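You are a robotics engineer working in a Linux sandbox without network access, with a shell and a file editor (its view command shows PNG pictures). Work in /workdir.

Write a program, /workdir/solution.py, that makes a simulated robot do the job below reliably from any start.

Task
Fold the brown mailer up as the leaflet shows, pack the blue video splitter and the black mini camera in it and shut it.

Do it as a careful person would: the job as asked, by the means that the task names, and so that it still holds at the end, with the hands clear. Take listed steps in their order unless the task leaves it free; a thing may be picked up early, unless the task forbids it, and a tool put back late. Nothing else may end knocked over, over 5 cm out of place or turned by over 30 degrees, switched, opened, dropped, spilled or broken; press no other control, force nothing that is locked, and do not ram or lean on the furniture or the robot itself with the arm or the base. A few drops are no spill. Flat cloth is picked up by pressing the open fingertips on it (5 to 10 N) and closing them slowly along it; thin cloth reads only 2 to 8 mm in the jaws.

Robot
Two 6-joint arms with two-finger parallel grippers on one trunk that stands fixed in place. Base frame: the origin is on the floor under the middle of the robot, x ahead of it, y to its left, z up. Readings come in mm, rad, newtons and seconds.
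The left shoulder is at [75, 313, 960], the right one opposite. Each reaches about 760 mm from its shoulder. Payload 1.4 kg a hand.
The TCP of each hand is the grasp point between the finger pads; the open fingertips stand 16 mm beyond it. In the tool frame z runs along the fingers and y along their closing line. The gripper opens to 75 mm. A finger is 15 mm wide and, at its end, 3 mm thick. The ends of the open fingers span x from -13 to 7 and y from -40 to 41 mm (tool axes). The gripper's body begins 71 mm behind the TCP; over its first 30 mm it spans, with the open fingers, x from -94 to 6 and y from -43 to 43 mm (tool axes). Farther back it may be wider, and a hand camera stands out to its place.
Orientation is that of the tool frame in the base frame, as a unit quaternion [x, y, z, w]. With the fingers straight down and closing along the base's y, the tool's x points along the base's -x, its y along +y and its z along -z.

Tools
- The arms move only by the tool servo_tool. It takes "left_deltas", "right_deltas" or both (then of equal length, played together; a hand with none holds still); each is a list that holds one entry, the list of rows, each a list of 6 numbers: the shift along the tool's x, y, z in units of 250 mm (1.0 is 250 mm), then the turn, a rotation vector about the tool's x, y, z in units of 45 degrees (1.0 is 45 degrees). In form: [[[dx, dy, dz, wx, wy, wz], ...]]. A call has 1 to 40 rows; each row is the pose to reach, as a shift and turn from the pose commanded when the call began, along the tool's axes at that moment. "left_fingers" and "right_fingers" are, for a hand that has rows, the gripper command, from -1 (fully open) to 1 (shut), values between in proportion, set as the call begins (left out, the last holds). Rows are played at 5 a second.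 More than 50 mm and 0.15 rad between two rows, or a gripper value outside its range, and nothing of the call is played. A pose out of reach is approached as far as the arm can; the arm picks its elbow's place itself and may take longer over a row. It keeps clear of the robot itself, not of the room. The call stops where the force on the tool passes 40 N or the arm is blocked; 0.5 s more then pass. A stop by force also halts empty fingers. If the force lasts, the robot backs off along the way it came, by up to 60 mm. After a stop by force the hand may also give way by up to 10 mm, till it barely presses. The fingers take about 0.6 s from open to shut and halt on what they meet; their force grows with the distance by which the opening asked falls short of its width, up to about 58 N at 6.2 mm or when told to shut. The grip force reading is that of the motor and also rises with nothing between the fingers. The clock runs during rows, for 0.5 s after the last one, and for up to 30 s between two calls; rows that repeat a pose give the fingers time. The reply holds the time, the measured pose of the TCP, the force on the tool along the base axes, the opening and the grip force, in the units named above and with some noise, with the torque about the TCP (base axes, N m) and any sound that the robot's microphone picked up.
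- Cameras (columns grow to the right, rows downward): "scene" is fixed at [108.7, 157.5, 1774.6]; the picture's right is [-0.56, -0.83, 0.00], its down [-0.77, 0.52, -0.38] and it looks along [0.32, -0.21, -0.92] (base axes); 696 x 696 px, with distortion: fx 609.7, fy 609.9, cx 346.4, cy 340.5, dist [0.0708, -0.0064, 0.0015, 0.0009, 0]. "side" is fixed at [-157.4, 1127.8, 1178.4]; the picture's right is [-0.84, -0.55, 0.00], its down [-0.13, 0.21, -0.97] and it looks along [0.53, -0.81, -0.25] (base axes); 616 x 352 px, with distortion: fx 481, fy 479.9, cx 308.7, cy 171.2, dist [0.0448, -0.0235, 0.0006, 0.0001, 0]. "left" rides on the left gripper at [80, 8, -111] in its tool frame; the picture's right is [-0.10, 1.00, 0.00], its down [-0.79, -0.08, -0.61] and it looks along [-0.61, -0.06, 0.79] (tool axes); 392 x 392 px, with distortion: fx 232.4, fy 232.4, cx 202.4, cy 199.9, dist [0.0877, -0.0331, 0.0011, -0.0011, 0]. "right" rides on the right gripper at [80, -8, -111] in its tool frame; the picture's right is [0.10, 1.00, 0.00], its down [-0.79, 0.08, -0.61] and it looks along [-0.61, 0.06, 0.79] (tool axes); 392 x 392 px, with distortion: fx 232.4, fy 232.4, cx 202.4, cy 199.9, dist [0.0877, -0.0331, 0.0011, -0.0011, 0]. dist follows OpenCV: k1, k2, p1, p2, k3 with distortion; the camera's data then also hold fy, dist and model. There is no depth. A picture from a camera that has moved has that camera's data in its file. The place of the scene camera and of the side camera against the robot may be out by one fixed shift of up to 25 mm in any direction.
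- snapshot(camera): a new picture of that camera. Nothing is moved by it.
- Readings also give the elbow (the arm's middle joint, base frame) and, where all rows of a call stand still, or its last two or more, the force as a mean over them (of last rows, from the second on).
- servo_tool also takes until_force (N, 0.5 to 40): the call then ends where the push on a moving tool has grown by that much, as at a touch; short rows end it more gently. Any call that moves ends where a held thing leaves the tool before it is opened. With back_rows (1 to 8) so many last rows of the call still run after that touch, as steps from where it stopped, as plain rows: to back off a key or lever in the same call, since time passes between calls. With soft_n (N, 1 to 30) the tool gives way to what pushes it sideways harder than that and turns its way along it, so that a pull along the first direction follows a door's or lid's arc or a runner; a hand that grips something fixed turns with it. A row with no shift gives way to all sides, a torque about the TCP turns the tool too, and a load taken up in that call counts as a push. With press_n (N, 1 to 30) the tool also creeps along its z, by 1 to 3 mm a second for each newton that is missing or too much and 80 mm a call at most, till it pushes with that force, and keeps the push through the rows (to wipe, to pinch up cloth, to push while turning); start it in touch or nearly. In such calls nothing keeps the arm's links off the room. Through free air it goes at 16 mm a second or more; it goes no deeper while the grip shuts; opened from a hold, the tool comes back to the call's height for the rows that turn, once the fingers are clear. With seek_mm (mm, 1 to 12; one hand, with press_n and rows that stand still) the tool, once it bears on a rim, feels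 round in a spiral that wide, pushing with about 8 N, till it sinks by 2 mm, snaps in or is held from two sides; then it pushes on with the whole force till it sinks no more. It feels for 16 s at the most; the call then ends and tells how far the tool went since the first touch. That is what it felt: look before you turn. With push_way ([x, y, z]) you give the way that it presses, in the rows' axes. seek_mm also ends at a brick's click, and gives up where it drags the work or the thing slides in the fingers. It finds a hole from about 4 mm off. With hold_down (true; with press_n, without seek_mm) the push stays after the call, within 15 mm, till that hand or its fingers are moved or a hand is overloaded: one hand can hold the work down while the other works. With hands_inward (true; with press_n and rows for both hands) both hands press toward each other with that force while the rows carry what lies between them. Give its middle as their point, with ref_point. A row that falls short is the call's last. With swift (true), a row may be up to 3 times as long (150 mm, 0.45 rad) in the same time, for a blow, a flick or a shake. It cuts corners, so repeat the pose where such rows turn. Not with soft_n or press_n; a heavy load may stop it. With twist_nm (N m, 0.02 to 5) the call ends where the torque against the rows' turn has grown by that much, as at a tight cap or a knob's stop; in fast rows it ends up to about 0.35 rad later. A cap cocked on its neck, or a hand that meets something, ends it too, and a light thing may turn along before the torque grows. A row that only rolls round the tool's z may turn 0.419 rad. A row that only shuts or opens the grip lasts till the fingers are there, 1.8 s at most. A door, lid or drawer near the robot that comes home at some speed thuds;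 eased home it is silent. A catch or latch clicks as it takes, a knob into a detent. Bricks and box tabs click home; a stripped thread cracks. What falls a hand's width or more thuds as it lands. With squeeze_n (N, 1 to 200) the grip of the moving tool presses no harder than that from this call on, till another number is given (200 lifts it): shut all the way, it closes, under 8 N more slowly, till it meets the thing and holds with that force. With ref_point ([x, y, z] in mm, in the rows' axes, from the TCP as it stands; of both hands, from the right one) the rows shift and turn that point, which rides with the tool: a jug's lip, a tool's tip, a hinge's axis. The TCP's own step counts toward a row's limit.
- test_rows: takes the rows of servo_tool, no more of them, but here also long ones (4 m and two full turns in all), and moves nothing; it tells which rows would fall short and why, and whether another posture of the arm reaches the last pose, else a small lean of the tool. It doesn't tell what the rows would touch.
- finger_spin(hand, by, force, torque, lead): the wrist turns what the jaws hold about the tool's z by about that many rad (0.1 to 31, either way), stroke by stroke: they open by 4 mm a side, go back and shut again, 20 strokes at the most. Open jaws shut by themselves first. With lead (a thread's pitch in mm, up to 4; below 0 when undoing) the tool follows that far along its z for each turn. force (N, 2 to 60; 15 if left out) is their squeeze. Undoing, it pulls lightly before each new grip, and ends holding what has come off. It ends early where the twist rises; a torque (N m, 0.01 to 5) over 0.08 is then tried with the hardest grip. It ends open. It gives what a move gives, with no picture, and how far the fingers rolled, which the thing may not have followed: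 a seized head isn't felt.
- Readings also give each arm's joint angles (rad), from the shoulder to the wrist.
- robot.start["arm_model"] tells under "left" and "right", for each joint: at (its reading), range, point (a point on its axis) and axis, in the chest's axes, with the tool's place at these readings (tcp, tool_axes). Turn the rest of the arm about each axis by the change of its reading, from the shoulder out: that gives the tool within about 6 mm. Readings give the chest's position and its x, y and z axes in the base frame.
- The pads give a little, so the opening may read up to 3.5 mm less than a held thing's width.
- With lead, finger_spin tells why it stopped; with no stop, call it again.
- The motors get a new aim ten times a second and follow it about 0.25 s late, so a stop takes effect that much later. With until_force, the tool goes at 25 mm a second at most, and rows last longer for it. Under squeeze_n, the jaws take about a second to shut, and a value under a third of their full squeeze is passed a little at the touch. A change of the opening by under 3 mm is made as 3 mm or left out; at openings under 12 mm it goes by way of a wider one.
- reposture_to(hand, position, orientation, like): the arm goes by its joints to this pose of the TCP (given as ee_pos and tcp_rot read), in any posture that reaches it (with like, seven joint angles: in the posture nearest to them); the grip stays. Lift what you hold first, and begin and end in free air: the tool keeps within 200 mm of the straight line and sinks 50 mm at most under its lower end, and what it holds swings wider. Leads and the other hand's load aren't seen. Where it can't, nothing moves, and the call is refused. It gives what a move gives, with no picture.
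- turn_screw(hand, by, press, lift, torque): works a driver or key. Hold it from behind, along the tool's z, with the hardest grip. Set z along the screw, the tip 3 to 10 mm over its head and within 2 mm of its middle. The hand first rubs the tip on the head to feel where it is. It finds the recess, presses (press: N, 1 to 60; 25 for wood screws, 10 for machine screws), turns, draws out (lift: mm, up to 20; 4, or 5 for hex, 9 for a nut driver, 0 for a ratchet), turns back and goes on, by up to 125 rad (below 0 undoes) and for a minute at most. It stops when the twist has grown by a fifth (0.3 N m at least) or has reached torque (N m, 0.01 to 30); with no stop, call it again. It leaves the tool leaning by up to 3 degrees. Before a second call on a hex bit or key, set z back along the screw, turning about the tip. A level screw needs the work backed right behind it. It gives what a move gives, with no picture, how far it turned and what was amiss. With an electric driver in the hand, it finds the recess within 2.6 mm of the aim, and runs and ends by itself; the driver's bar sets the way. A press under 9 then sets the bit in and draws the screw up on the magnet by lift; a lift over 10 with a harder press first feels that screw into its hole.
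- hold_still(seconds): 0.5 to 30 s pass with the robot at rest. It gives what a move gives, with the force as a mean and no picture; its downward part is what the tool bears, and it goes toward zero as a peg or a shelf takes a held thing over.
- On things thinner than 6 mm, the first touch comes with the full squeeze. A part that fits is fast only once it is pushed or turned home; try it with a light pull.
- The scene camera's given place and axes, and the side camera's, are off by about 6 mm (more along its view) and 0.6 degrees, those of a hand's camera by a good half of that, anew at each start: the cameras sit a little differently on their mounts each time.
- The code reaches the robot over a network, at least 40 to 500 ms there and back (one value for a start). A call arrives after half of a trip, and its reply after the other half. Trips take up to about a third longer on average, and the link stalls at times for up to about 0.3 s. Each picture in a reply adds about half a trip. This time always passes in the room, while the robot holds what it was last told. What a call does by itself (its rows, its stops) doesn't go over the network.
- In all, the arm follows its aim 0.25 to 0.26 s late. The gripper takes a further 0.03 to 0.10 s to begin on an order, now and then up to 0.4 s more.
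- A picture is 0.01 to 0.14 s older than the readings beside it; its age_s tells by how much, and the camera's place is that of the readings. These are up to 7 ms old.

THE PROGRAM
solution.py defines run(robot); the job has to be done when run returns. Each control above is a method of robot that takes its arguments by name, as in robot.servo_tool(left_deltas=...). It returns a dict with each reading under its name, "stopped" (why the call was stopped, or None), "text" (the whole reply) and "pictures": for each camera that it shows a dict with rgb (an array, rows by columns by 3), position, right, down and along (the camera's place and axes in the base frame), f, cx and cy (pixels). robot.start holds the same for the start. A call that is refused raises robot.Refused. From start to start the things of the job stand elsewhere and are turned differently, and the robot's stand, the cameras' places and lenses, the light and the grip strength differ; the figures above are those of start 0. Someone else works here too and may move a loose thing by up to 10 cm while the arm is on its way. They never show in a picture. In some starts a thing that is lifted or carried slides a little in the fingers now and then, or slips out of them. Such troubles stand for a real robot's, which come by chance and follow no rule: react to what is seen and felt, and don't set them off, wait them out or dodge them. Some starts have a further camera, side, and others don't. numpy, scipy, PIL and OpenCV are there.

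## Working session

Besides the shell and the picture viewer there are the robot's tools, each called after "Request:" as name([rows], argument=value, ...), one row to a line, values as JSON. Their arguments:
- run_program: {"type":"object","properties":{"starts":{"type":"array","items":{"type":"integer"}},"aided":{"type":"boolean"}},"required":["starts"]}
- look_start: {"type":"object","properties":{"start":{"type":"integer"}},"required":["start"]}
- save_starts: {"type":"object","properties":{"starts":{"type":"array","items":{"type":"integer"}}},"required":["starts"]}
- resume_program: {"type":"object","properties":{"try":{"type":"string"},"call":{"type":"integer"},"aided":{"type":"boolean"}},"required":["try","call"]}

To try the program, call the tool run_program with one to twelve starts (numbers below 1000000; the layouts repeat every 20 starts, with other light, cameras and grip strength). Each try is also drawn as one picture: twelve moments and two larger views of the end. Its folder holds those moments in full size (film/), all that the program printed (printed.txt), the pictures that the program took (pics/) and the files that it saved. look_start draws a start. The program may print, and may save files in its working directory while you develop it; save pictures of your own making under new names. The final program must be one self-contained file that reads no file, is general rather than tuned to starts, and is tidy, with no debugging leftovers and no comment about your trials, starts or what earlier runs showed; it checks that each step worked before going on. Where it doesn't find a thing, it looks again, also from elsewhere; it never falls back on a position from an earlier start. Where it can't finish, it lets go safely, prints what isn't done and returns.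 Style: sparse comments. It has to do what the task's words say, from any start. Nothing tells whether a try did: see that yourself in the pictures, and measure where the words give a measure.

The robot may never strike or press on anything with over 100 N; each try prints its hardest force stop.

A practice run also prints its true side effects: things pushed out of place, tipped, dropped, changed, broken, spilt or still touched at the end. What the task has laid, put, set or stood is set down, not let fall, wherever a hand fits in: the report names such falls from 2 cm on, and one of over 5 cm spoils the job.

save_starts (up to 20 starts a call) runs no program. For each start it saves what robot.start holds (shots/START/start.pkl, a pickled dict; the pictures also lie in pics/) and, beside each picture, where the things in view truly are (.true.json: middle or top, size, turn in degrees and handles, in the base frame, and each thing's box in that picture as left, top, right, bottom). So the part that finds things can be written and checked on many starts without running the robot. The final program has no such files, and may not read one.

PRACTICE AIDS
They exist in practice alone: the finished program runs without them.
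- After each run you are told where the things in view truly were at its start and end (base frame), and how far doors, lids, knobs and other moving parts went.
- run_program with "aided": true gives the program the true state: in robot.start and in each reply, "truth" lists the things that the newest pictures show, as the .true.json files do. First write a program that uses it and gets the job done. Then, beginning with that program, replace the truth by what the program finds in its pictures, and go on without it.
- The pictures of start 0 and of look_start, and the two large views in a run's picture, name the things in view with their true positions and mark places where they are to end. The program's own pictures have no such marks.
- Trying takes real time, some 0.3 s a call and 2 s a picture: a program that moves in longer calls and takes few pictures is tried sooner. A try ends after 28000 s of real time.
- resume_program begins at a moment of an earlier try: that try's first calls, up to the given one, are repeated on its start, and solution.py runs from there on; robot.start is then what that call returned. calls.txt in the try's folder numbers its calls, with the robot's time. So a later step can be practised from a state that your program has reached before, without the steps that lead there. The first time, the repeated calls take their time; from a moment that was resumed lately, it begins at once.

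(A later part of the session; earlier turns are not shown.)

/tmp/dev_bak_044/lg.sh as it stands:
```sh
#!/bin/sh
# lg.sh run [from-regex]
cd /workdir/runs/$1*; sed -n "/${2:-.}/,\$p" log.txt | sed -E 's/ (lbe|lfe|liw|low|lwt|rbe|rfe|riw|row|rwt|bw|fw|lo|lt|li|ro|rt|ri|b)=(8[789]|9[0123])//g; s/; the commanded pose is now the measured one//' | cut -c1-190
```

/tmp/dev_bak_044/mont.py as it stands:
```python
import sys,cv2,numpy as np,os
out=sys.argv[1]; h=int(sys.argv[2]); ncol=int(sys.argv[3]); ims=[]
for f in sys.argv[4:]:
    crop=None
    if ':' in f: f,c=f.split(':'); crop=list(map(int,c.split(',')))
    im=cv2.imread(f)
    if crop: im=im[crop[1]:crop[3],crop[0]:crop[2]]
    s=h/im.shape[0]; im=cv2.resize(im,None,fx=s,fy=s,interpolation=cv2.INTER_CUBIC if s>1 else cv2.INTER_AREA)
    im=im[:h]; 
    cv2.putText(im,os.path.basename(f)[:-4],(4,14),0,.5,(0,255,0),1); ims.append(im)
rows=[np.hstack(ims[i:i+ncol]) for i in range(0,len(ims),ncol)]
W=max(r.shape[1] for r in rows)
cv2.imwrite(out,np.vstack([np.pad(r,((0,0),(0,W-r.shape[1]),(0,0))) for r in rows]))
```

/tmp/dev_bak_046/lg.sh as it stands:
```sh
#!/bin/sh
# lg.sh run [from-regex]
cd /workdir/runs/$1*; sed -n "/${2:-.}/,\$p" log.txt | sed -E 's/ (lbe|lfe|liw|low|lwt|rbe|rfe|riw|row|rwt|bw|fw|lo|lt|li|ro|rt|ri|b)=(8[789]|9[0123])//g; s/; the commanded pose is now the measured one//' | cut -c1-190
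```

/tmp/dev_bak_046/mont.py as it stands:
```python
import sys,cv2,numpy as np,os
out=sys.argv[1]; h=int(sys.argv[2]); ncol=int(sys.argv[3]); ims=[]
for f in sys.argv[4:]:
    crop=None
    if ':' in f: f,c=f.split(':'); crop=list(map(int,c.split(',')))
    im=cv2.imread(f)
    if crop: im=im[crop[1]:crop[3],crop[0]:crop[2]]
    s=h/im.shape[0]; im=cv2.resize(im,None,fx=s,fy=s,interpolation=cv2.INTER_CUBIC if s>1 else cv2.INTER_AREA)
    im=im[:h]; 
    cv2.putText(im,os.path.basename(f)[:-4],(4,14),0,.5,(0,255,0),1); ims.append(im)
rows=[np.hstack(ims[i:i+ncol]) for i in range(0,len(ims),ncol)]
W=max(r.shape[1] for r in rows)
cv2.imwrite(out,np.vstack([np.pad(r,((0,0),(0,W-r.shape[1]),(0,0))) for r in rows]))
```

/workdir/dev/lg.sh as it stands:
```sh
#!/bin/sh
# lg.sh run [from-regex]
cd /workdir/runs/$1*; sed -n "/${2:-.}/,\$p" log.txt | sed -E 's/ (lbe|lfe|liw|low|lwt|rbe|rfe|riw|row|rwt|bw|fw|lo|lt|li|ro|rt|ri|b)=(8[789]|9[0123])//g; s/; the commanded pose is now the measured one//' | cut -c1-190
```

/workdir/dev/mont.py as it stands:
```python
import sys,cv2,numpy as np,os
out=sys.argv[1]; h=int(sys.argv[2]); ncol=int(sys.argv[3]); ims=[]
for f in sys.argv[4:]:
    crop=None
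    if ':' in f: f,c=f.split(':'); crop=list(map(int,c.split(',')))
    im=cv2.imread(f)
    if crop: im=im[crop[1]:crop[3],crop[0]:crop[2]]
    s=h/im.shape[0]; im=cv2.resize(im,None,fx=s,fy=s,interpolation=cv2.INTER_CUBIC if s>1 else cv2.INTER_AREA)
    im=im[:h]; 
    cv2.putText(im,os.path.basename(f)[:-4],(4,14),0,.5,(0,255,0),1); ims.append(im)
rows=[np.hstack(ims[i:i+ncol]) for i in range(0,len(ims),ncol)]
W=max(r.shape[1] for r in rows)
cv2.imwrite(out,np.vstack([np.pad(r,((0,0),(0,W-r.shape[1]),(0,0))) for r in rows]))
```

```bash
cd /workdir/dev; cat p2_eye.py
```

```text
# ---------------------------------------------------------------- the mailer's shape

U, V, Z = np.eye(3)
CARD = 3.


def blank():
    """Each panel: parent, the way it lies from its crease, and its outline, which begins with that crease."""
    wall = lambda s: [(-105, 59 * s), (105, 59 * s), (105, 127 * s), (-105, 127 * s)]
    corner = [(92, 285), (89.5, 293.5), (84, 300), (75, 303)]
    panels = {'base': (None, V, [(-108.5, -59), (108.5, -59), (108.5, 59), (-108.5, 59)]),
              'front': ('base', -V, wall(-1)), 'back': ('base', V, wall(1)),
              'lid': ('back', V, [(-97, 127), (97, 127), (97, 241.3), (-97, 241.3)]),
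              'flap': ('lid', V, [(-92, 241.3), (92, 241.3)] + corner + [(-u, v) for u, v in corner[::-1]])}
    for h, s in (('left', -1), ('right', 1)):
        put = lambda points, t=1: [(u * s, v * t) for u, v in points]
        ear = [(105, 125.5), (105, 62), (155, 62), (159, 66), (159, 110), (133, 124)]
        panels[h + ' front ear'] = ('front', s * U, put(ear, -1))
        panels[h + ' back ear'] = ('back', s * U, put(ear))
        panels[h + ' wing'] = ('lid', s * U, put([(97, 235), (97, 130), (112, 133), (128, 143), (143, 158.5), (156, 179), (156, 214)]))
        panels[h + ' outer'] = ('base', s * U, put([(108.5, 59.4), (108.5, -59.4), (176.3, -59.4), (176.3, 59.4)]))
        panels[h + ' top'] = (h + ' outer', s * U, put([(176.3, 55), (176.3, -55), (183.1, -55), (183.1, 55)]))
        panels[h + ' inner'] = (h + ' top', s * U, put([(183.1, 55), (183.1, -55), (249.5, -54), (249.5, 54)]))
    return {k: (parent, way, np.array([(u, v, CARD / 2) for u, v in outline])) for k, (parent, way, outline) in panels.items()}


PANELS = blank()
NAMES = list(PANELS)
SLOTS = [np.array([(s * u, t * v, CARD / 2) for u, v in ((99.5, 20), (104, 20), (104, 43), (99.5, 43))])
         for s in (-1, 1) for t in (-1, 1)]


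def hinged(folds):
    """Turn and shift of each panel from its place in the flat blank."""
    poses = {}
    for a, (name, (parent, way, outline)) in zip(folds, PANELS.items()):
        R, t = poses[parent] if parent else (np.eye(3), np.zeros(3))
        fold = rx(a * way[1]) if way[1] else ry(-a * way[0])
        poses[name] = R @ fold, t + R @ (outline[0] - fold @ outline[0])
    return np.array([p[0] for p in poses.values()]), np.array([p[1] for p in poses.values()])


def sides(outline):
    """Start, end and outward normal of each side of a convex outline."""
    a, b = outline, np.roll(outline, -1, 0)
    n = np.cross(b - a, Z) / np.linalg.norm(b - a, axis=1)[:, None]
    return a, b, n * np.sign(((a - outline.mean(0)) * n).sum(1))[:, None]


def inside(outline, points, margin=0.):
    a, _, n = sides(outline)
    return (points @ n.T - (a * n).sum(1)).max(-1) < margin


def marks(gap=5.):
    """Points along all edges: panel, place, outward normal, and the panel that folds there (-1 on a cut edge)."""
    rows = []
    for k, (name, (parent, _, outline)) in enumerate(PANELS.items()):
        for shape, sign in [(outline, 1)] + [(slot, -1) for slot in SLOTS if not parent]:
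            for a, b, n in zip(*sides(shape)):
                count = round(np.linalg.norm(b - a) / gap)
                for p in a + (b - a) * (np.arange(count)[:, None] + .5) / max(count, 1):
                    joined = [j for j, other in enumerate(PANELS.values()) if j != k and inside(other[2], p + .5 * n)]
                    if not (name == 'front' and abs(p[0]) < 12 and p[1] < -100):
                        rows.append((k, p, sign * n, max(k, joined[0]) if joined else -1))
    return [np.array(column) for column in zip(*rows)]


OWNER, PLACE, OUTWARD, CREASE = marks()


# ---------------------------------------------------------------- seeing

class View:
    """A picture and the camera that took it."""

    def __init__(self, picture):
        self.eye = np.array(picture['position'], float)
        self.axes = Rot.from_matrix(np.array([picture[k] for k in ('right', 'down', 'along')]).T).as_matrix()
        self.focal, self.middle = vec(picture['f'], picture.get('fy', picture['f'])), vec(picture['cx'], picture['cy'])
        self.dist = np.array(picture.get('dist', [0] * 5), float)
        self.rgb = cv2.GaussianBlur(picture['rgb'].astype(np.float32), (0, 0), .7)
        self.size = vec(*self.rgb.shape[1::-1])
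        self.light = np.log(self.rgb.mean(2) + 8)
        self.warm = np.log((self.rgb[..., 0] + 8) / (self.rgb[..., 2] + 8))
        top = self.rgb.max(2)
        self.dark = top < .3 * np.percentile(top, 92)
        solid = cv2.morphologyEx(self.dark.astype(np.uint8), cv2.MORPH_OPEN, np.ones((7, 7)))
        self.hidden = cv2.dilate(solid, np.ones((9, 9))).astype(np.float32)
        self.tone = np.percentile(self.warm[self.hidden == 0], 85)

    def project(self, points, eye=None, axes=None):
        d = (points - (self.eye if eye is None else eye)) @ (self.axes if axes is None else axes)
        depth = np.maximum(d[..., 2], .3 * np.linalg.norm(d, axis=-1))
        x, y = d[..., 0] / depth, d[..., 1] / depth
        k1, k2, p1, p2 = self.dist[:4]
        r = np.minimum(x * x + y * y, 1.8)
        s = 1 + k1 * r + k2 * r * r
        return self.middle + self.focal * np.stack([x * s + 2 * p1 * x * y + p2 * (r + 2 * x * x),
                                                    y * s + p1 * (r + 2 * y * y) + 2 * p2 * x * y], -1)

    def ground(self, pixel, z, eye, axes):
        ray = axes @ np.r_[cv2.undistortPoints(((pixel - self.middle) / self.focal)[None, None], np.eye(3), self.dist).ravel(), 1]
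        return eye + ray * (z - eye[2]) / min(ray[2], -.01)

    def sample(self, image, pixels, border=0):
        p = pixels.astype(np.float32)
        return cv2.remap(image, p[..., 0], p[..., 1], cv2.INTER_LINEAR, borderValue=border)

    def table_end(self, eye, axes):
        """The y at which the bright table top ends on the right, or None."""
        x, y = np.meshgrid(np.arange(300, 640, 8.), np.arange(-100, -460, -3.), indexing='ij')
        pixels = self.project(np.stack([x, y, np.full(x.shape, TABLE)], -1), eye, axes)
        bright = self.sample(self.rgb.mean(2), np.clip(pixels, 0, self.size - 1))
        drop = np.median(bright[:, :-4] - bright[:, 4:], 0) / np.median(bright[:, :10])
        return y[0, 2 + drop.argmax()] if drop.max() > .25 else None

    def fingertip(self, guess):
        x, y = int(guess[0]) - 16, int(guess[1]) - 14
        patch = cv2.resize(self.rgb[y:y + 36, x:x + 33].max(2), None, fx=4, fy=4, interpolation=cv2.INTER_CUBIC)
        mask = (patch < np.percentile(patch, (8, 70)).mean()).astype(np.uint8)
        mask = cv2.morphologyEx(mask, cv2.MORPH_OPEN, cv2.getStructuringElement(cv2.MORPH_ELLIPSE, (13, 13)))
        count, label = cv2.connectedComponents(mask)
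        rows, columns = np.nonzero(label == np.bincount(label[-1], minlength=count + 1)[1:].argmax() + 1)
        near = (rows > rows.min(initial=999) + 4) & (rows < rows.min(initial=999) + 16)
        return vec(x + (columns[near].mean() + .5) / 4 - .5, y + rows.min() / 4 - .5) if near.any() else vec(0, 0)

    def edges(self, folds, eye, axes):
        """The marks in sight from eye, in the mailer's frame, and what lies round each."""
        R, t = hinged(folds)
        face = np.sign(((eye - t) * R[:, :, 2]).sum(1) - CARD / 2)
        flat = PLACE + Z * CARD / 2 * face[OWNER, None]
        points = np.einsum('nij,nj->ni', R[OWNER], flat) + t[OWNER]
        outward = np.einsum('nij,nj->ni', R[OWNER], OUTWARD)
        sight = points - eye
        far = np.linalg.norm(sight, axis=1)
        pixels = self.project(points, eye, axes)
        k = np.flatnonzero((np.abs(np.r_[folds, 90])[CREASE] > 35) & (np.abs((sight * R[OWNER, :, 2]).sum(1)) > .1 * far)
                           & ((pixels > 4) & (pixels < self.size - 5)).all(1))
        covered, backed = np.zeros((2, len(k)), bool)
        rays = np.array([sight[k] + 2.5 * outward[k], sight[k] - 2.5 * outward[k]])
        for j, (_, _, outline) in enumerate(PANELS.values()):
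            origin, way = (eye - t[j]) @ R[j], rays @ R[j]
            s = (CARD / 2 - origin[2]) / np.where(np.abs(way[..., 2]) < 1e-6, 1e-6, way[..., 2])
            hit = inside(outline, origin + s[..., None] * way) & (OWNER[k] != j) & (s > 0)
            covered |= hit[1] & (s[1] < 1) | hit[0] & (s[0] < 1 - 8 / far[k])
            backed |= hit[0]
        k, backed = k[~covered], backed[~covered]
        along = self.project(points[k] + np.cross(R[OWNER[k], :, 2], outward[k]), eye, axes) - pixels[k]
        normal = along[:, ::-1] * (1, -1) / (np.linalg.norm(along, axis=1)[:, None] + 1e-9)
        normal *= np.sign(((self.project(points[k] + outward[k], eye, axes) - pixels[k]) * normal).sum(1))[:, None]
        cut = (CREASE[k] < 0) & ((sight[k] * outward[k]).sum(1) < -.15 * far[k])
        return Edges(k, flat[k], points[k], pixels[k], normal, backed, cut)

    def response(self, edges, span):
        """How much each place along each mark's normal looks like the end of a card face."""
        steps = np.arange(-span - 2, span + 2.1, .5)
        line = edges.pixels[:, None] + steps[:, None] * edges.normal[:, None]
        side = edges.normal[:, None, ::-1] * (1, -1)
        light, warm = (sum(self.sample(image, line + k * side) for k in (-1.2, 0, 1.2)) / 3 for image in (self.light, self.warm))
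        dim, pale = light[:, 1:-7] - light[:, 7:-1], warm[:, 1:-7] - warm[:, 7:-1]
        brown = np.clip((np.maximum(warm[:, :-8], warm[:, 1:-7]) - self.tone + .42) / .2, 0, 1)
        value = np.where(edges.cut[:, None], np.maximum(dim, 0) / .5 + pale / .6, np.where(edges.backed[:, None], dim / .25, pale / .3))
        value = np.maximum(value, -dim / .25 * edges.backed[:, None])
        clear = self.sample(self.hidden, line, 1) < .1
        clear = clear[:, :-8] & clear[:, 8:]
        return steps[4:-4], np.tanh(np.maximum(value, 0)) * brown * clear, clear, brown


Edges = namedtuple('Edges', 'number flat points pixels normal backed cut')
POSE, FOLDS = slice(0, 3), slice(33, 33 + len(NAMES))
ERRORS = {'scene': slice(3, 9), 'left': slice(9, 21), 'right': slice(21, 33)}
SLACK = vec(1.5, 1.5, 1.5, .4, .4, .4)


class Belief:
    """The mailer's place and folds, and the errors of the scene camera and the arms, with their covariance."""

    def __init__(self):
        arm = np.r_[.8, 1.2, 1.5, 2.2, 1.8, 2.5, SLACK]
        self.P = np.diag(np.r_[9, 9, 3, 14, 14, 16, .8, .8, .8, arm, arm, np.full(len(NAMES), .1)] ** 2)
        self.x = np.zeros(len(self.P))
        self.mount = {h: vec(80, 8 * SIGN[h], -111) for h in HANDS}

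    def frame(self, x=None):
        x = self.x if x is None else x
        return vec(x[0], x[1], TABLE), rz(x[2])

    def fold(self, name):
        return self.x[FOLDS][NAMES.index(name)]

    def expect(self, folds, doubt=6):
        for name, angle in folds.items():
            self.reset(FOLDS.start + NAMES.index(name), angle, doubt)

    def reset(self, k, value, doubt):
        self.x[k], self.P[k], self.P[:, k] = value, 0, 0
        self.P[k, k] = np.diag(doubt ** 2) if isinstance(k, slice) else doubt ** 2

    def stir(self, shift, turn):
        self.P[POSE, POSE] += np.diag(vec(shift, shift, turn) ** 2)
        self.P[FOLDS, FOLDS] += np.diag(np.where(np.abs(self.x[FOLDS]) > 5, 1.5, .1))

    def camera(self, view, name, q, x):
        """The camera's place and axes in the base frame."""
        error = x[ERRORS[name]]
        tilt = ex(np.radians(error[-3:]))
        if name == 'scene':
            return view.eye + error[:3], tilt @ view.axes
        tip, R = fk(name, q + np.radians(error[:6]))[:2]
        return tip + error[6:9] + tilt @ R @ (self.mount[name] - TIP), tilt @ R @ fk(name, q)[1].T @ view.axes

    def relative(self, view, name, q, x):
        (origin, turn), (eye, axes) = self.frame(x), self.camera(view, name, q, x)
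        return turn.T @ (eye - origin), turn.T @ axes

    def gauge(self, view, h, q, width):
        """Finds where a hand's camera sits from its open fingertips."""
        axes = fk(h, q)[1].T @ view.axes
        tips = np.array([(6.6, s * (width / 2 + 1.9), 16) for s in (-1, 1)])
        seen = np.array([view.fingertip(p) for p in view.project(tips, self.mount[h], axes)])
        found = least_squares(lambda eye: (view.project(tips, eye, axes) - seen).ravel(), self.mount[h])
        good = np.abs(found.fun).max() < 1 and np.linalg.norm(found.x - self.mount[h]) < 14
        if good:
            self.mount[h] = found.x
        return good

    def match(self, view, name, q, x):
        """Fits the edges from the guess x: the state, its covariance, and which marks were found and which in the open."""
        used = np.r_[POSE, ERRORS[name], FOLDS]
        prior, P = np.linalg.inv(self.P), self.P

        def image(x, edges):
            R, t = hinged(x[FOLDS])
            k = OWNER[edges.number]
            return view.project(np.einsum('nij,nj->ni', R[k], edges.flat) + t[k], *self.relative(view, name, q, x))

        for share in (1, .55, .3, .15, .08):
            edges = view.edges(x[FOLDS], *self.relative(view, name, q, x))
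            if len(edges.number) < 12:
                return self.x, self.P, edges.number[:0], edges.number
            J = np.zeros((len(edges.number), len(x)))
            for k in used:
                J[:, k] = ((image(x + np.eye(len(x))[k] * .01, edges) - edges.pixels) * edges.normal).sum(1) * 100
            doubt = np.clip(np.sqrt(((J @ self.P) * J).sum(1)), 0, 14) * share
            steps, value, clear, _ = view.response(edges, int(2 * doubt.max()) + 3)
            move = np.zeros(len(x))
            for narrow in (1.2, .9, .7, .55, .45):
                width = np.hypot(doubt * narrow, 1.1)
                like = value ** 3 * np.exp(-.5 * ((steps - (J @ move)[:, None]) / width[:, None]) ** 2)
                total = like.sum(1)
                weight = .3 * total / (total + .25) / (1.8 + .15 * width ** 2)
                P = np.linalg.inv(prior + J.T @ (J * weight[:, None]))
                move = P @ (J.T @ (weight * (like * steps).sum(1) / (total + 1e-9)) + prior @ (self.x - x))
            x = x + move
        near = np.abs(steps - (J @ move)[:, None]) <= 1.5
        return x, P, edges.number[(value * near).max(1) > .35], edges.number[(clear & near).any(1)]

    def sweep(self, view, name, q, shift, turn, best=3):
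        """The likeliest places of the mailer within this shift and turn of the believed one."""
        edges = view.edges(self.x[FOLDS], *self.relative(view, name, q, self.x))
        keep = np.flatnonzero(~edges.backed)
        keep = keep[::len(keep) // 130 + 1]
        if len(keep) < 10:
            return []
        eye, axes = self.camera(view, name, q, self.x)
        step = max(shift / 22, 3)
        scale = view.focal[0] / np.linalg.norm(eye - self.frame()[0]) * step
        warm = cv2.GaussianBlur(np.clip(view.warm, view.tone - .4, view.tone), (0, 0), max(scale * .5, 1))
        grid = np.arange(-shift, shift + 1, step)
        shifts = np.stack(np.meshgrid(grid, grid, [0]), -1).reshape(-1, 3)
        guesses = []
        for a in np.arange(-turn, turn + .1, step / 2.5):
            points = edges.points[keep] @ rz(self.x[2] + a).T + self.frame()[0]
            pixels = view.project(points + shifts[:, None], eye, axes)
            c, s = np.cos(np.radians(a)), np.sin(np.radians(a))
            across = edges.normal[keep] @ vec((c, -s), (s, c)) * (scale * .8 + 1)
            step_down = view.sample(warm, pixels - across) - view.sample(warm, pixels + across)
            score = (np.clip(step_down, -.1, .3) * (view.sample(view.hidden, pixels, 1) < .5)).sum(1)
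            guesses.append((score.max(), *shifts[score.argmax(), :2], a))
        chosen = []
        for _, *move in sorted(guesses, reverse=True):
            if all(np.abs((np.array(move) - other) * (1, 1, 2.5)).max() > 2.5 * step for other in chosen):
                chosen.append(np.array(move))
        return [self.x + np.r_[move, np.zeros(len(self.x) - 3)] for move in chosen[:best]]

    def scan(self, view, name, q, x, panel, angles):
        """The angle of this panel's fold that explains the picture best, and by what lead over distant ones."""
        x, seat, k, scores = x.copy(), self.relative(view, name, q, x), NAMES.index(panel), []
        for x[FOLDS.start + k] in angles:
            edges = view.edges(x[FOLDS], *seat)
            _, value, clear, brown = view.response(edges, 2) if len(edges.number) else np.zeros((4, 0, 1))
            score = value.max(1) - (1.35 - brown.max(1) - .15 * edges.backed) * clear.any(1)
            scores.append(score[CREASE[edges.number] != k].sum())
        best = np.argmax(scores + 4 * np.exp(-.5 * ((angles - self.fold(panel)) / 12) ** 2))
        return angles[best], scores[best] - max(np.array(scores)[np.abs(angles - angles[best]) > 14], default=0)
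```

```bash
cd /workdir/dev; sh lg.sh 049_start340 "== wings" | cut -c1-260 | head -90; cat fl.py fl2.py
```

```text
== wings call 276 wall 1017
unpark:1 #277 497s L -106,-150,243 e3,0,-2 F-2,-3,-2 w75/0 l=-0 @401,95,-88
route:11 #278 501s L -175,63,185 e-1,-0,-0 F0,-3,-2 w50/0 l=-0 @401,95,-88
  see left OK 212 222 pose 402.7,100.9,-87.5 moved -2.2,2.8,-0.1 f=89
crease_win:5 #281 504s L -134,62,140 e-1,1,-2 F-1,2,1 w50/0 l=-0 @401,95,-88
crease_win:6 #282 506s L -132,61,141 e1,-0,-0 F-0,0,0 w2/59 l=-1 @400,95,-88
unpark:1 #283 508s R 293,-167,242 e-1,-1,-3 F1,-3,-2 w75/0 l=-1 @400,95,-88
route:11 #284 512s R 175,62,185 e1,-1,-0 F-1,-4,-1 w50/0 l=-1 @400,95,-88
  see right OK 217 230 pose 402.0,99.2,-86.9 moved -0.7,-1.7,0.5 f=89
crease_win:5 #287 516s R 133,60,141 e0,-1,-0 F1,1,1 w50/0 l=-1 @400,95,-88
crease_win:6 #288 518s R 133,60,139 e0,-1,-2 F0,-1,2 w2/58 l=-1 @400,95,-88
crease_win:7 #289 520s L -119,32,143 e-1,1,0 F-1,3,1 w2/58 | R 117,30,141 e-0,-1,-2 F-1,3,0 w2/58 l=-1 llw=54 rlw=55 @399,95,-87
crease_win:9 #290 523s L -89,26,143 e-0,0,0 F-2,-3,0 w2/58 l=-1 llw=102 rlw=55 @399,95,-87
crease_win:10 #291 526s L -119,34,142 e-1,2,0 F-0,-3,1 w2/58 l=-1 llw=55 rlw=55 @400,95,-88
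crease_win:9 #292 528s R 87,26,142 e-2,0,-0 F3,-2,0 w2/58 l=-1 llw=55 rlw=103 @401,95,-87
crease_win:10 #293 531s R 118,32,141 e0,1,-1 F-0,-1,-1 w2/58 l=-1 llw=55 rlw=56 @401,95,-87
crease_win:11 #294 532s L -119,34,142 e-1,2,0 F0,-0,1 w18/0 | R 119,32,141 e1,1,-1 F-1,1,-0 w18/0 l=-1 llw=52 rlw=52 @401,95,-87
crease_win:12 #295 533s L -145,1,189 e-0,0,2 F1,2,-1 w18/0 | R 144,2,189 e-0,0,2 F-1,0,0 w18/0 llw=52 rlw=52 @401,95,-87
  see left OK 383 413 pose 404.7,101.0,-87.1 moved 2.7,1.8,-0.1 f=90 lw=50 rw=51
  see left OK 395 422 pose 405.1,101.1,-87.1 moved 0.4,0.1,0.0 f=90 lw=56 rw=51
  MEASURE left left wing 56 true 52 lead 10.1
  see right OK 386 423 pose 404.3,98.0,-87.2 moved -0.8,-3.1,-0.2 f=91 lw=56 lt=86 rw=51
  see right OK 414 455 pose 404.6,99.0,-87.3 moved 0.3,1.1,-0.0 f=91 lw=56 lt=86 rw=55
  MEASURE right right wing 55 true 52 lead 8.3
== flap call 299 wall 1109
route:11 #300 539s R 105,-25,105 e0,-0,-0 F3,-1,1 w45/0 l=-1 llw=52 rlw=52 @401,95,-87
  see right OK 146 193 pose 403.7,100.7,-86.3 moved -1.0,1.7,1.0 f=91 lw=56 lt=86 rw=54
crease_fla:4 #303 543s R 106,-8,49 e1,0,-1 F-1,-1,2 w45/0 l=-1 llw=52 rlw=52 @401,95,-87
crease_fla:5 #304 544s R 106,-8,48 e1,-0,-2 F1,-1,1 w9/58 l=-1 llw=52 rlw=52 @401,95,-87
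crease_fla:6 #305 546s R 106,-9,47 e1,-1,-3 F-2,-0,10 w9/58 l=-1 llw=52 rlw=52 @401,95,-87
route:11 #306 548s L -94,51,260 e-0,1,-3 F-0,-4,-2 w56/0 l=-1 llw=52 rlw=52 @401,95,-87
crease_fla:10 #307 550s L -53,63,213 e-1,-1,-2 F-1,-1,1 w56/0 l=-1 llw=52 rlw=52 @401,95,-87
crease_fla:11 #308 552s L -52,58,209 e0,-6,-5 F-1,-2,2 w2/58 l=0 llw=52 rlw=52 tf=15 @401,95,-87
crease_fla:13 #309 555s L -55,92,176 e-3,4,5 F-0,-3,5 w2/58 bw=84 l=-20 llw=52 rlw=52 tf=107 @401,95,-87
crease_fla:14 #310 557s L -53,33,202 e-1,1,-1 F1,2,-0 w2/58 | R 105,-7,48 e0,1,-2 F0,-1,2 w9/58 l=1 llw=52 rlw=50 tf=51 @401,96,-87
crease_fla:15 #311 558s L -52,33,203 e-0,1,-0 F1,2,-1 w22/0 | R 105,-7,48 e0,1,-2 F-0,-0,2 w35/0 l=-4 llw=52 rlw=49 tf=51 @401,96,-87
crease_fla:16 #312 559s L -92,-3,232 e-1,1,2 F2,2,1 w22/0 | R 104,-24,106 e-1,0,1 F0,0,-2 w35/0 l=-4 llw=52 rlw=49 tf=51 @401,96,-87
watch:1 #313 564s L -150,1,215 e-0,1,-0 F0,-5,-2 w68/0 | R 151,-1,214 e1,-1,-1 F0,-4,-0 w68/0 l=-4 llw=52 rlw=49 tf=51 @401,96,-87
  see left OK 352 365 pose 401.9,102.1,-86.0 moved -1.7,1.4,0.3 f=91 f=52 lw=55 lt=85 rw=54
  see left OK 340 353 pose 401.7,102.1,-86.0 moved -0.2,-0.0,0.1 f=92 f=51 lw=55 lt=85 rw=53
  MEASURE left flap 51 true 51 lead 13.9
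== tuckw call 315 wall 1176
watch:1 #316 567s L -150,-1,215 e0,-1,0 F1,2,0 w68/0 | R 150,-0,214 e0,-0,-1 F2,-4,-1 w68/0 l=-4 llw=52 rlw=49 tf=51 @401,96,-87
  see left OK 407 440 pose 402.4,101.1,-85.7 moved 0.6,-1.0,0.3 f=92 f=51 lw=58 lt=84 li=94 rw=53
  CHOSE left ('lid', 'left wing') 0,58 true -4,52
  see right OK 472 556 pose 400.6,101.8,-86.1 moved -1.7,0.7,-0.4 f=92 b=86 l=8 f=63 lw=56 lt=84 li=95 rw=57
  CHOSE right ('lid', 'right wing') 8,57 true -4,49
tuck_wings:10 #321 574s L -122,43,213 e0,0,-1 F-1,-4,-1 w68/0 l=-4 llw=52 rlw=49 tf=51 @401,96,-87
tuck_wings:10 #322 578s R 124,42,213 e1,-1,-1 F0,-1,-0 w68/0 l=-4 llw=52 rlw=49 tf=51 @401,96,-87
tuck_wings:11 #323 579s L -123,42,163 e0,-1,-1 F0,-1,2 w68/0 | R 124,43,163 e1,0,-2 F-1,-0,1 w68/0 l=-4 llw=52 rlw=49 tf=52 @401,96,-87
tuck_wings:13 #324 581s L -114,55,161 e-22,12,-1 F-10,1,5 w68/0 | R 115,55,163 e24,12,1 F9,-2,2 w68/0 l=-8 llw=46 rlw=46 tf=59 @401,96,-87 tilt 2
tuck_wings:13 #325 583s L -112,68,158 e-38,26,3 F-16,3,6 w68/0 | R 114,68,160 e39,26,5 F14,-3,4 w67/0 l=-8 llw=40 rlw=39 tf=65 @402,96,-87 tilt 6
tuck_wings:15 #326 585s L -113,63,156 e-40,36,14 F-13,3,8 w68/0 | R 113,61,158 e41,33,16 F14,3,10 w68/0 l=-8 llw=37 rlw=39 tf=68 @401,96,-87 tilt 4
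tuck_wings:15 #327 586s L -110,46,142 e-38,39,13 F-13,2,5 w68/0 | R 110,56,152 e38,49,23 F16,2,9 w67/0 l=-8 llw=31 rlw=29 tf=73 @401,95,-85
tuck_wings:15 #328 588s L -70,-20,107 e1,-6,-4 F-0,0,1 w68/0 | R 61,-22,115 e-10,-8,4 F-0,-0,1 w68/0 l=-4 llw=40 rlw=40 @395,105,-83
tuck_wings:20 #329 592s L -101,-36,75 e-4,-6,-9 F-0,0,1 w68/0 | R 105,-37,69 e8,-7,-15 F-0,1,1 w68/0 llw=40 rlw=40 @395,105,-83
tuck_wings:21 #330 595s L -131,-16,199 e0,-1,2 F-0,-3,-2 w68/0 | R 132,-15,197 e0,-1,0 F1,-1,-2 w68/0 l=-4 llw=40 rlw=40 tf=55 @395,105,-83
  see scene BAD 207 377 pose 400.6,101.8,-86.1 moved 0.0,0.0,0.0 f=92 b=86 l=38 f=63 lw=87 lt=84 li=95 rw=87
  AGAIN tuckw
watch:1 #332 597s L -150,-1,214 e-0,-1,-1 F1,-2,-2 w68/0 | R 151,-1,214 e1,-1,-1 F-1,-3,-1 w68/0 l=-4 llw=40 rlw=40 tf=55 @395,105,-83
  see left OK 292 324 pose 395.6,110.5,-82.5 moved -5.0,8.6,3.5 f=92 b=86 l=-10 f=63 lw=53 lt=84 li=95 rw=81
  CHOSE left ('lid', 'left wing') -10,53 true -4,40
  see right OK 419 515 pose 396.5,110.3,-82.3 moved 0.9,-0.2,0.2 f=92 l=5 f=68 lw=38 lt=83 li=95 rw=53
  CHOSE right ('lid', 'right wing') 5,53 true -4,40
tuck_wings:10 #337 605s L -122,49,215 e0,2,-0 F-1,-3,-2 w68/0 l=-4 llw=40 rlw=40 tf=55 @395,105,-83
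tuck_wings:10 #338 608s R 123,47,215 e0,-0,-0 F-1,2,1 w68/0 l=-4 llw=40 rlw=40 tf=55 @395,105,-83
tuck_wings:11 #339 610s L -122,46,164 e0,-1,-1 F-0,-0,2 w68/0 | R 123,46,165 e0,-0,-0 F0,0,1 w68/0 l=-4 llw=40 rlw=40 tf=55 @396,105,-83
tuck_wings:13 #340 612s L -114,58,161 e-23,11,-1 F-10,1,4 w68/0 | R 115,58,163 e24,11,1 F9,-4,2 w68/0 l=-9 llw=40 rlw=42 tf=61 @397,104,-83 tilt 2
tuck_wings:13 #341 613s L -112,70,158 e-38,25,2 F-15,1,5 w67/0 | R 113,70,161 e39,24,5 F14,-2,6 w67/0 l=-9 llw=40 rlw=39 tf=67 @397,104,-83 tilt 6
tuck_wings:15 #342 615s L -112,64,155 e-39,37,13 F-14,2,8 w68/0 | R 113,62,158 e40,35,16 F14,4,8 w67/0 l=-12 llw=32 rlw=34 tf=73 @397,104,-83 tilt 2
tuck_wings:15 #343 617s L -109,55,150 e-37,48,21 F-12,1,8 w68/0 | R 111,47,147 e39,41,17 F14,0,6 w67/0 l=-8 llw=27 rlw=33 tf=76 @397,103,-83
tuck_wings:15 #344 619s L -107,25,122 e-36,40,11 F-17,-2,8 w67/0 | R 109,21,119 e37,35,7 F15,2,5 w67/0 llw=27 rlw=20 @398,104,-84
tuck_wings:20 #345 623s L -101,-37,74 e-4,-6,-9 F-0,-1,2 w68/0 | R 106,-37,69 e8,-6,-14 F-0,0,1 w68/0 llw=40 rlw=38 @397,104,-84
tuck_wings:21 #346 626s L -132,-15,198 e-1,-0,2 F1,-4,-1 w68/0 | R 131,-15,196 e-0,-0,0 F0,-1,-2 w68/0 l=4 llw=40 rlw=38 tf=55 @397,104,-84
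  see scene OK 284 414 pose 399.2,109.8,-82.7 moved 2.7,-0.5,-0.3 f=91 b=77 l=51 f=67 lw=87 lt=83 li=95 rw=78
  AGAIN tuckw
watch:1 #348 628s L -151,-1,213 e-1,-1,-2 F0,-2,-2 w68/0 | R 151,-1,214 e1,-1,-1 F0,-4,-2 w68/0 l=4 llw=40 rlw=38 tf=55 @397,104,-84
  see left OK 349 431 pose 399.3,106.9,-82.4 moved 0.0,-2.9,0.3 f=92 b=79 l=19 f=58 lw=83 lt=83 li=95 rw=78
  CHOSE left ('lid', 'left wing') 19,83 true 4,40
  see right OK 440 528 pose 397.9,110.0,-83.4 moved -1.3,3.1,-0.9 f=92 b=79 l=20 f=53 lw=84 lt=83 li=96 rw=52
  CHOSE right ('lid', 'right wing') 20,52 true 4,38
FAILED
== fail call 352 wall 1258
  UPSET ('left', 'right')
back_off:6 #353 635s L -151,-0,215 e0,1,0 F-2,1,1 w75/0 | R 151,2,214 e-1,-0,0 F1,-2,-0 w75/0 l=4 llw=40 rlw=38 tf=55 @397,104,-84
back_off:7 #354 636s L -165,-4,242 e-1,-0,1 F-0,1,0 w75/0 | R 165,-0,240 e-0,0,-1 F0,-2,-3 w75/0 l=4 llw=40 rlw=38 tf=55 @397,104,-84
back_off:8 #355 637s L -166,-4,242 e-1,-0,1 F0,1,-1 w75/0 | R 165,-0,240 e-0,0,-0 F-0,-1,-1 w75/0 l=4 llw=40 rlw=38 tf=55 @397,104,-84
route:11 #356 639s L -106,-138,246 e0,-1,1 F-0,0,1 w75/0 l=4 llw=40 rlw=38 tf=55 @397,104,-84
park:6 #357 641s L -383,-156,244 e-3,-1,-1 F1,-0,-1 w75/0 l=4 llw=40 rlw=38 tf=55 @397,104,-84
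route:11 #358 643s R 291,-184,246 e1,-1,1 F-1,3,1 w75/0 llw=40 rlw=38 tf=55 @397,104,-84
# offline: scan a fold in a saved snapshot
import sys,pickle,glob,json,re
exec(''.join(open('/workdir/dev/'+f).read() for f in 'p0_head.py p1_arm.py p2_eye.py'.split()))
from PIL import Image
from pic import pic
np.set_printoptions(precision=0,suppress=True,linewidth=200)
def shot(run,n):
    d=glob.glob('/workdir/runs/'+run+'*')[0]; R=pickle.load(open(d+'/log.pkl','rb')); f=pic(run,n)
    P=json.load(open(f[:-3]+'json')); P['rgb']=np.array(Image.open(f).convert('RGB')); i=[r['n'] for r in R].index(n)
    h=R[i]['args']['camera']; B=Belief(); B.x,B.P,B.mount=R[i]['belief']; q=None
    if h!='scene':
        a=next(r for r in R[i::-1] if r['call']!='snapshot')['r']; q=Arm(h,a).q
    return View(P),h,q,B,R[i]['r']
if __name__=='__main__':
  for d in sorted(glob.glob('../runs/044_*')):
    L=open(d+'/log.txt').read(); m=re.search(r'== tuckw call (\d+)',L)
    if not m: continue
    o=[]
    for n in (int(m[1])+2,int(m[1])+3):
        v,h,q,B,r=shot(d[8:],n); B.stir(3,1); B.expect({'flap':30},15); x=B.match(v,h,q,B.x)[0]
        a,lead=B.scan(v,h,q,x,'flap',np.arange(0,81,3.)); o.append('%s %.0f lead %.1f'%(h,a,lead))
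    print(d,o,[t['now'] for t in r['truth']['things'] if 'flap' in t['name'] and 'now' in t] if isinstance(r['truth'],dict) else [t['now'] for t in r['truth'] if 'flap' in t['name'] and 'now' in t])
from fl import *
def prof(B,view,name,q,x,panel,angles):
    x, seat, k, scores = x.copy(), B.relative(view, name, q, x), NAMES.index(panel), []
    for x[FOLDS.start + k] in angles:
        edges = view.edges(x[FOLDS], *seat)
        _, value, clear, brown = view.response(edges, 2)
        score = value.max(1) - (1.35 - brown.max(1) - .15 * edges.backed) * clear.any(1)
        scores.append(score[CREASE[edges.number] != k].sum())
    return np.array(scores)
if __name__=='__main__':
  for d in sorted(glob.glob('../runs/044_*')):
    L=open(d+'/log.txt').read(); m=re.search(r'== tuckw call (\d+)',L)
    if not m: continue
    for n in (int(m[1])+2,int(m[1])+3):
        v,h,q,B,r=shot(d[8:],n); B.stir(3,1); B.expect({'flap':52},5); x=B.match(v,h,q,B.x)[0]
        s=prof(B,v,h,q,x,'flap',np.arange(0,81,3.)); print(d[-3:],h[0],s-s.max())
```

```bash
cd /workdir/dev; ls ../runs/049_start340 | grep -E "fit3(1|2|3|4|5)"; python3 mont.py /tmp/a.png 520 3 ../runs/049_start340/fit318*_left.png ../runs/049_start340/fit320*_right.png ../runs/049_start340/fit336*_right.png; cat dbg.py | head -150
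```

```text
fit315_left.png
fit318_left.png
fit320_right.png
fit331_scene.png
fit334_left.png
fit336_right.png
fit347_scene.png
fit350_left.png
fit352_right.png
import os,time,pickle,sys
np.set_printoptions(precision=0, suppress=True, linewidth=200)
def log(*a):
    with open('log.txt','a') as f: print(*a,file=f)
def startno():
    import re
    return int(re.search(r'start(\d+)',os.getcwd()).group(1))
def variant(): return startno()//20
REC=[]; T0=time.time(); JOB=[]; CALLS=[0]
def things(r):
    t=r.get('truth',[]); return t['things'] if isinstance(t,dict) else t
def angles(r):
    return ' '.join(sorted(f"{''.join(w[0] for w in t['name'].split()[2:])}={t['now']:.0f}" for t in things(r) if 'mailer' in t['name'] and 'now' in t and (abs(t['now'])>2.5 or t['name'].endswith(' lid'))))+' '+' '.join(f"@{t['centre'][0]:.0f},{t['centre'][1]:.0f},{t['yaw']:.0f}"+(f" tilt {t['tilt']}" if t.get('tilt') else '') for t in things(r) if t['name']=='brown mailer')
def v3(a): return ','.join('%.0f'%x for x in a)
class Spy:
    def __init__(s,r): s.r=r; s.start=r.start; s.Refused=r.Refused
    def __getattr__(s,n):
        f=getattr(s.r,n)
        def g(**k):
            r=f(**k); CALLS[0]+=1
            REC.append(dict(n=CALLS[0],call=n,args={a:b for a,b in k.items() if 'deltas' not in a},r={a:b for a,b in r.items() if a!='pictures'},wall=time.time()-T0,
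                 frame=JOB[0].belief.frame() if JOB else None,belief=(JOB[0].belief.x.copy(),JOB[0].belief.P.copy(),dict(JOB[0].belief.mount)) if JOB and n=='snapshot' else None))
            if r.get('text'):
                extra=[l for l in r['text'].split('\n') if l and not l.startswith(('left_','right_','chest','time_s','left joints','right joints','stops so far','picture'))]
                if extra and n!='snapshot': log('   TEXT',[e[:150] for e in extra])
            return r
        return g
def where():
    f=sys._getframe(2)
    while f.f_code.co_name in('go','move','_m','wait','_w','<lambda>','<dictcomp>','pinch'): f=f.f_back
    return f.f_code.co_name[:10]+':'+str(f.f_lineno-f.f_code.co_firstlineno)
def line(b,hands):
    J=JOB[0]; o=[]
    for h in hands:
        A=b.arm[h]; T=J.belief.frame()[1]; o.append(f"{h[0].upper()} {v3(J.tip(h))} e{v3(T.T@(A.tip-A.aim[0]))} F{v3(T.T@A.force)} w{A.width:.0f}/{b.reply[h+'_grasp_force']:.0f}")
    return f"#{CALLS[0]} {b.reply['time_s']:.0f}s "+' | '.join(o)+' '+angles(b.reply)
_move=Body.move
def _m(self,ways,jaws=None,*a,**k):
    try: _move(self,ways,jaws,*a,**k)
    finally:
        if ways or jaws: log(where(),line(self,[h for h in HANDS if h in ways or h in (jaws or {})]))
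Body.move=_m
def _w(self,s):
    self.take(self.robot.hold_still(seconds=s)); log('wait',line(self,[]))
Body.wait=_w
def mark(job,name):
    st=dict(calls=CALLS[0],job={k:v for k,v in job.__dict__.items() if k not in('body','arm','last','belief','staged','work')},belief=dict(job.belief.__dict__),arms={h:dict(a.__dict__) for h,a in job.arm.items()})
    pickle.dump(st,open(f'state_{name}.pkl','wb')); pickle.dump(REC,open('log.pkl','wb'))
    log('==',name,'call',CALLS[0],'wall %.0f'%(time.time()-T0))
def restore(job,path):
    st=pickle.load(open(path,'rb')); CALLS[0]=st['calls']; job.__dict__.update(st['job']); job.belief.__dict__.update(st['belief'])
    for h,a in st['arms'].items(): job.arm[h].__dict__.update(a)
def short(n): return ''.join(w[0] for w in n.split())
TRUE={'front wall':'front','back wall':'back','tuck flap':'flap','lid':'lid'}
for _h in HANDS: TRUE.update({_h+' front ear':_h+' front ear',_h+' back ear':_h+' back ear',_h+' lid wing':_h+' wing',_h+' outer wall':_h+' outer',_h+' wall top':_h+' top',_h+' inner wall':_h+' inner'})
def true_folds(r): return {TRUE[t['name'][13:]]:t['now'] for t in things(r) if t['name'][13:] in TRUE and 'mailer' in t['name'] and 'now' in t}
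KNOWN={}
def ang(j,key): return true_folds(j.body.reply).get(key,float('nan'))
CHEAT=[False]
_see=Worker.see
def _s(self,name,*a,**k):
    if 'dry' in os.getcwd(): return True
    if CHEAT[0]: self.belief.expect(true_folds(self.body.reply),1.5)
    x0=self.belief.x.copy(); ok=_see(self,name,*a,**k); view,name,q,fit=self.last; x=self.belief.x
    log('  see',name,'OK' if ok else 'BAD',len(fit[2]),len(fit[3]),'pose %.1f,%.1f,%.1f'%tuple(x[:3]),'moved %.1f,%.1f,%.1f'%tuple((x-x0)[:3]),' '.join('%s=%.0f'%(short(n),f) for n,f in zip(NAMES,x[FOLDS]) if abs(f)>2.5))
    im=np.clip(view.rgb,0,255).astype(np.uint8); e=view.edges(fit[0][FOLDS],*self.belief.relative(view,name,q,fit[0])); F=set(fit[2]); O=set(fit[3])
    for i,p in zip(e.number,e.pixels): cv2.circle(im,tuple(np.round(p).astype(int)),1,(0,255,0) if i in F else (255,0,0) if i in O else (0,0,255),-1)
    cv2.imwrite(f'fit{CALLS[0]:03d}_{name}.png',im[...,::-1])
    return ok
Worker.see=_s
_meas=Worker.measure
def _me(self,name,panel,*a):
    if 'dry' in os.getcwd(): self.lead=9; return self.belief.fold(panel)
    c=CHEAT[0]; CHEAT[0]=False; r=_meas(self,name,panel,*a); CHEAT[0]=c; t=ang(self,panel)
    log('  MEASURE',name,panel,'%.0f true %.0f lead %.1f'%(r,t,self.lead))
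    if c and t==t: self.belief.expect({panel:t},1.5); return t
    return r
Worker.measure=_me
_bo=Worker.back_off
def _b(self,*h): log('  UPSET',h); _bo(self,*h)
Worker.back_off=_b
```

View /tmp/a.png

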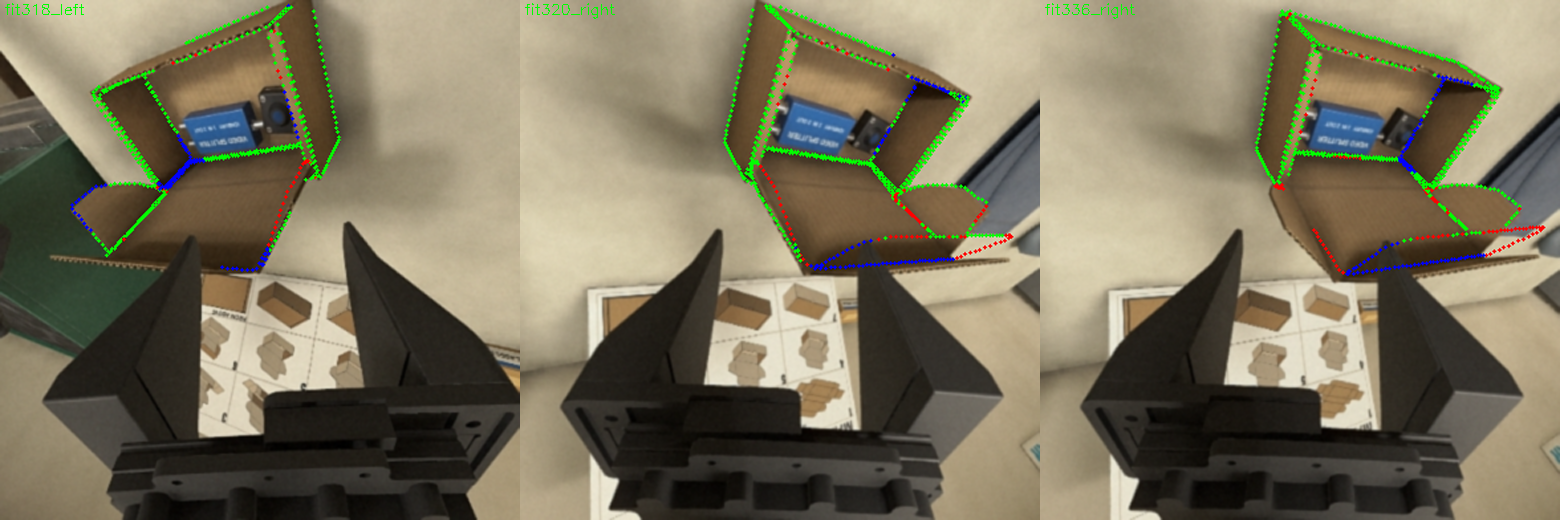

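```bash
cd /workdir/dev; cat m8.py; cat pic.py; grep -l CHOSE ../runs/*/log.txt | wc -l; grep -h CHOSE ../runs/04[4-9]*/log.txt | wc -l; nproc
```

```text
CHEAT[0]=False
SHY={0:578,1:478,2:578,3:528,4:528,5:528,6:478,7:528,8:528,9:428,10:578,11:428,12:578,13:428,14:578,15:528,16:528,17:528,18:478,19:528}
DRY='dry' in os.getcwd()
_spot=Packer.spot; _find=find; SC=[]
def find(*a):
    SC[:]=list(_find(*a)); return list(SC)
def _sp(self,name,thing,boxed=False):
    x=None if DRY else _spot(self,name,thing,boxed)
    t=[t for t in things(self.body.robot.start if DRY else REC[-1]['r']) if t['name'].endswith(thing.name[4:])]
    if DRY:
        x=self.__dict__.setdefault('staged',{}).setdefault(thing.name,vec(*t[0]['centre'][:2],t[0]['yaw']))
        return None if boxed and abs(self.local(np.r_[x[:2],740])[0])>95 else x
    log('  SPOT',name,thing.name,'boxed'*boxed,None if x is None else v3(x),' '.join('%.2f'%s for s in sorted((c[0] for c in SC),reverse=True)[:4]),'true',[(v3(t['centre']),t['yaw'],t['tilt']) for t in t],'local',None if x is None else v3(self.local(np.r_[x[:2],740])))
    return x
Packer.spot=_sp
_cg=Packer.choose_grip
def _c(self,thing,place,*a):
    g=_cg(self,thing,place,*a); log('  GRIP cost,az,pitch,roll,jaws',v3(g))
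    if DRY: print('   grip',thing.name,v3(place),'->',v3(g))
    return g
Packer.choose_grip=_c
if DRY:
    Worker.holds=lambda s,h:s.__dict__.get('has')==h
    _pk=Packer.pick
    def _p(s,thing,*a):
        s.has=thing.hand; s.thing=thing.name; return _pk(s,thing,*a)
    Packer.pick=_p
    _put=Packer.put
    def _pt(s,h,foot,O,c):
        R=s.belief.frame()[1]@O; s.staged[s.thing]=np.r_[s.world(foot,DOWN)[0][:2],np.degrees(np.arctan2(R[1,1],R[0,1]))+90]; r=_put(s,h,foot,O,c); s.has=None; return r
    Packer.put=_pt
    Worker.pinch=lambda s,h,least=1:s.go({},{h:0},rest=3)
    View.table_end=lambda *a:SHY[startno()%20]-800
    _mv=Body.move
    def _mm(s,w,j=None,**k):
        _mv(s,w,j,**k); s.clicks+=any(-26.5<a.aim[2][2]<-25.5 for a in s.arm.values())*2
        for h,a in s.arm.items():
            if JOB[0].__dict__.get('has')==h: a.width=42
    Body.move=_mm
STAGES='survey clearC clearS earR earL square front fears hold sides splitter camera wings flap tuckw shut'.split()
_steps=Job.steps
def _st(job):
    def wrap(name,f):
        def g():
            if name not in job.marked: job.marked.append(name); mark(job,name)
            else: log('  AGAIN',name)
            r=f()
            if name=='survey': log('  EDGE',job.edge,SHY[startno()%20]-786)
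            return r
        return g
    job.marked=[]; out=[(w,wrap(n,f),*r) for n,(w,f,*r) in zip(STAGES,_steps(job))]
    return out[STAGES.index(RESUME[1]) if RESUME and not DRY else 0:STAGES.index(UNTIL)+1]
Job.steps=_st
_lg=Job.let_go
def _l(job): log('FAILED'); mark(job,'fail'); _lg(job)
Job.let_go=_l
RESUME=None
UNTIL='shut'
_ff=Closer.felt_flap
def _f(s):
    r=118 if DRY else _ff(s); log('  felt %.0f'%r); return r
Closer.felt_flap=_f
if DRY:
    _tf=Closer.tuck_flap
    def _t(s): _tf(s); s.dry_lid=89
    Closer.tuck_flap=_t
    def _l2(s,h,p,st):
        if p[1]=='flap': s.belief.expect({'lid':getattr(s,'dry_lid',40)})
        return [s.belief.fold(k) for k in p]
    Worker.choose=_l2
_ch=Worker.choose
def _c2(s,h,p,st):
    r=_ch(s,h,p,st); log('  CHOSE',h,p,v3(r),'true',v3([ang(s,k) for k in p])); return r
Worker.choose=_c2
def run(robot):
    global RESUME
    job=Job(Spy(robot)); JOB.append(job)
    RESUME=eval(open('/workdir/dev/resume.txt').read())[startno()] if robot.start['time_s']>1 else None
    if RESUME and not DRY: restore(job,f'/workdir/runs/{RESUME[0]}_start{startno()}/state_{RESUME[1]}.pkl')
    with suppress(OSError): exec(open("/workdir/dev/tweak.py").read(),{**globals(),"job":job} if "job.work" in open("/workdir/dev/tweak.py").read() else globals())
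    try: job.work()
    finally: mark(job,'end')
import pickle,glob,sys
def pic(run,n):
    d=glob.glob('/workdir/runs/'+run+'*')[0]; R=pickle.load(open(d+'/log.pkl','rb')); J=[f for f in sorted(glob.glob(d+'/pics/*.png')) if '/000_' not in f]
    S=[r['n'] for r in R if r['call']=='snapshot']; return J[len(J)-len(S)+S.index(n)]
if __name__=='__main__': print(*[pic(sys.argv[1],int(n)) for n in sys.argv[2:]])
19
114
2
```

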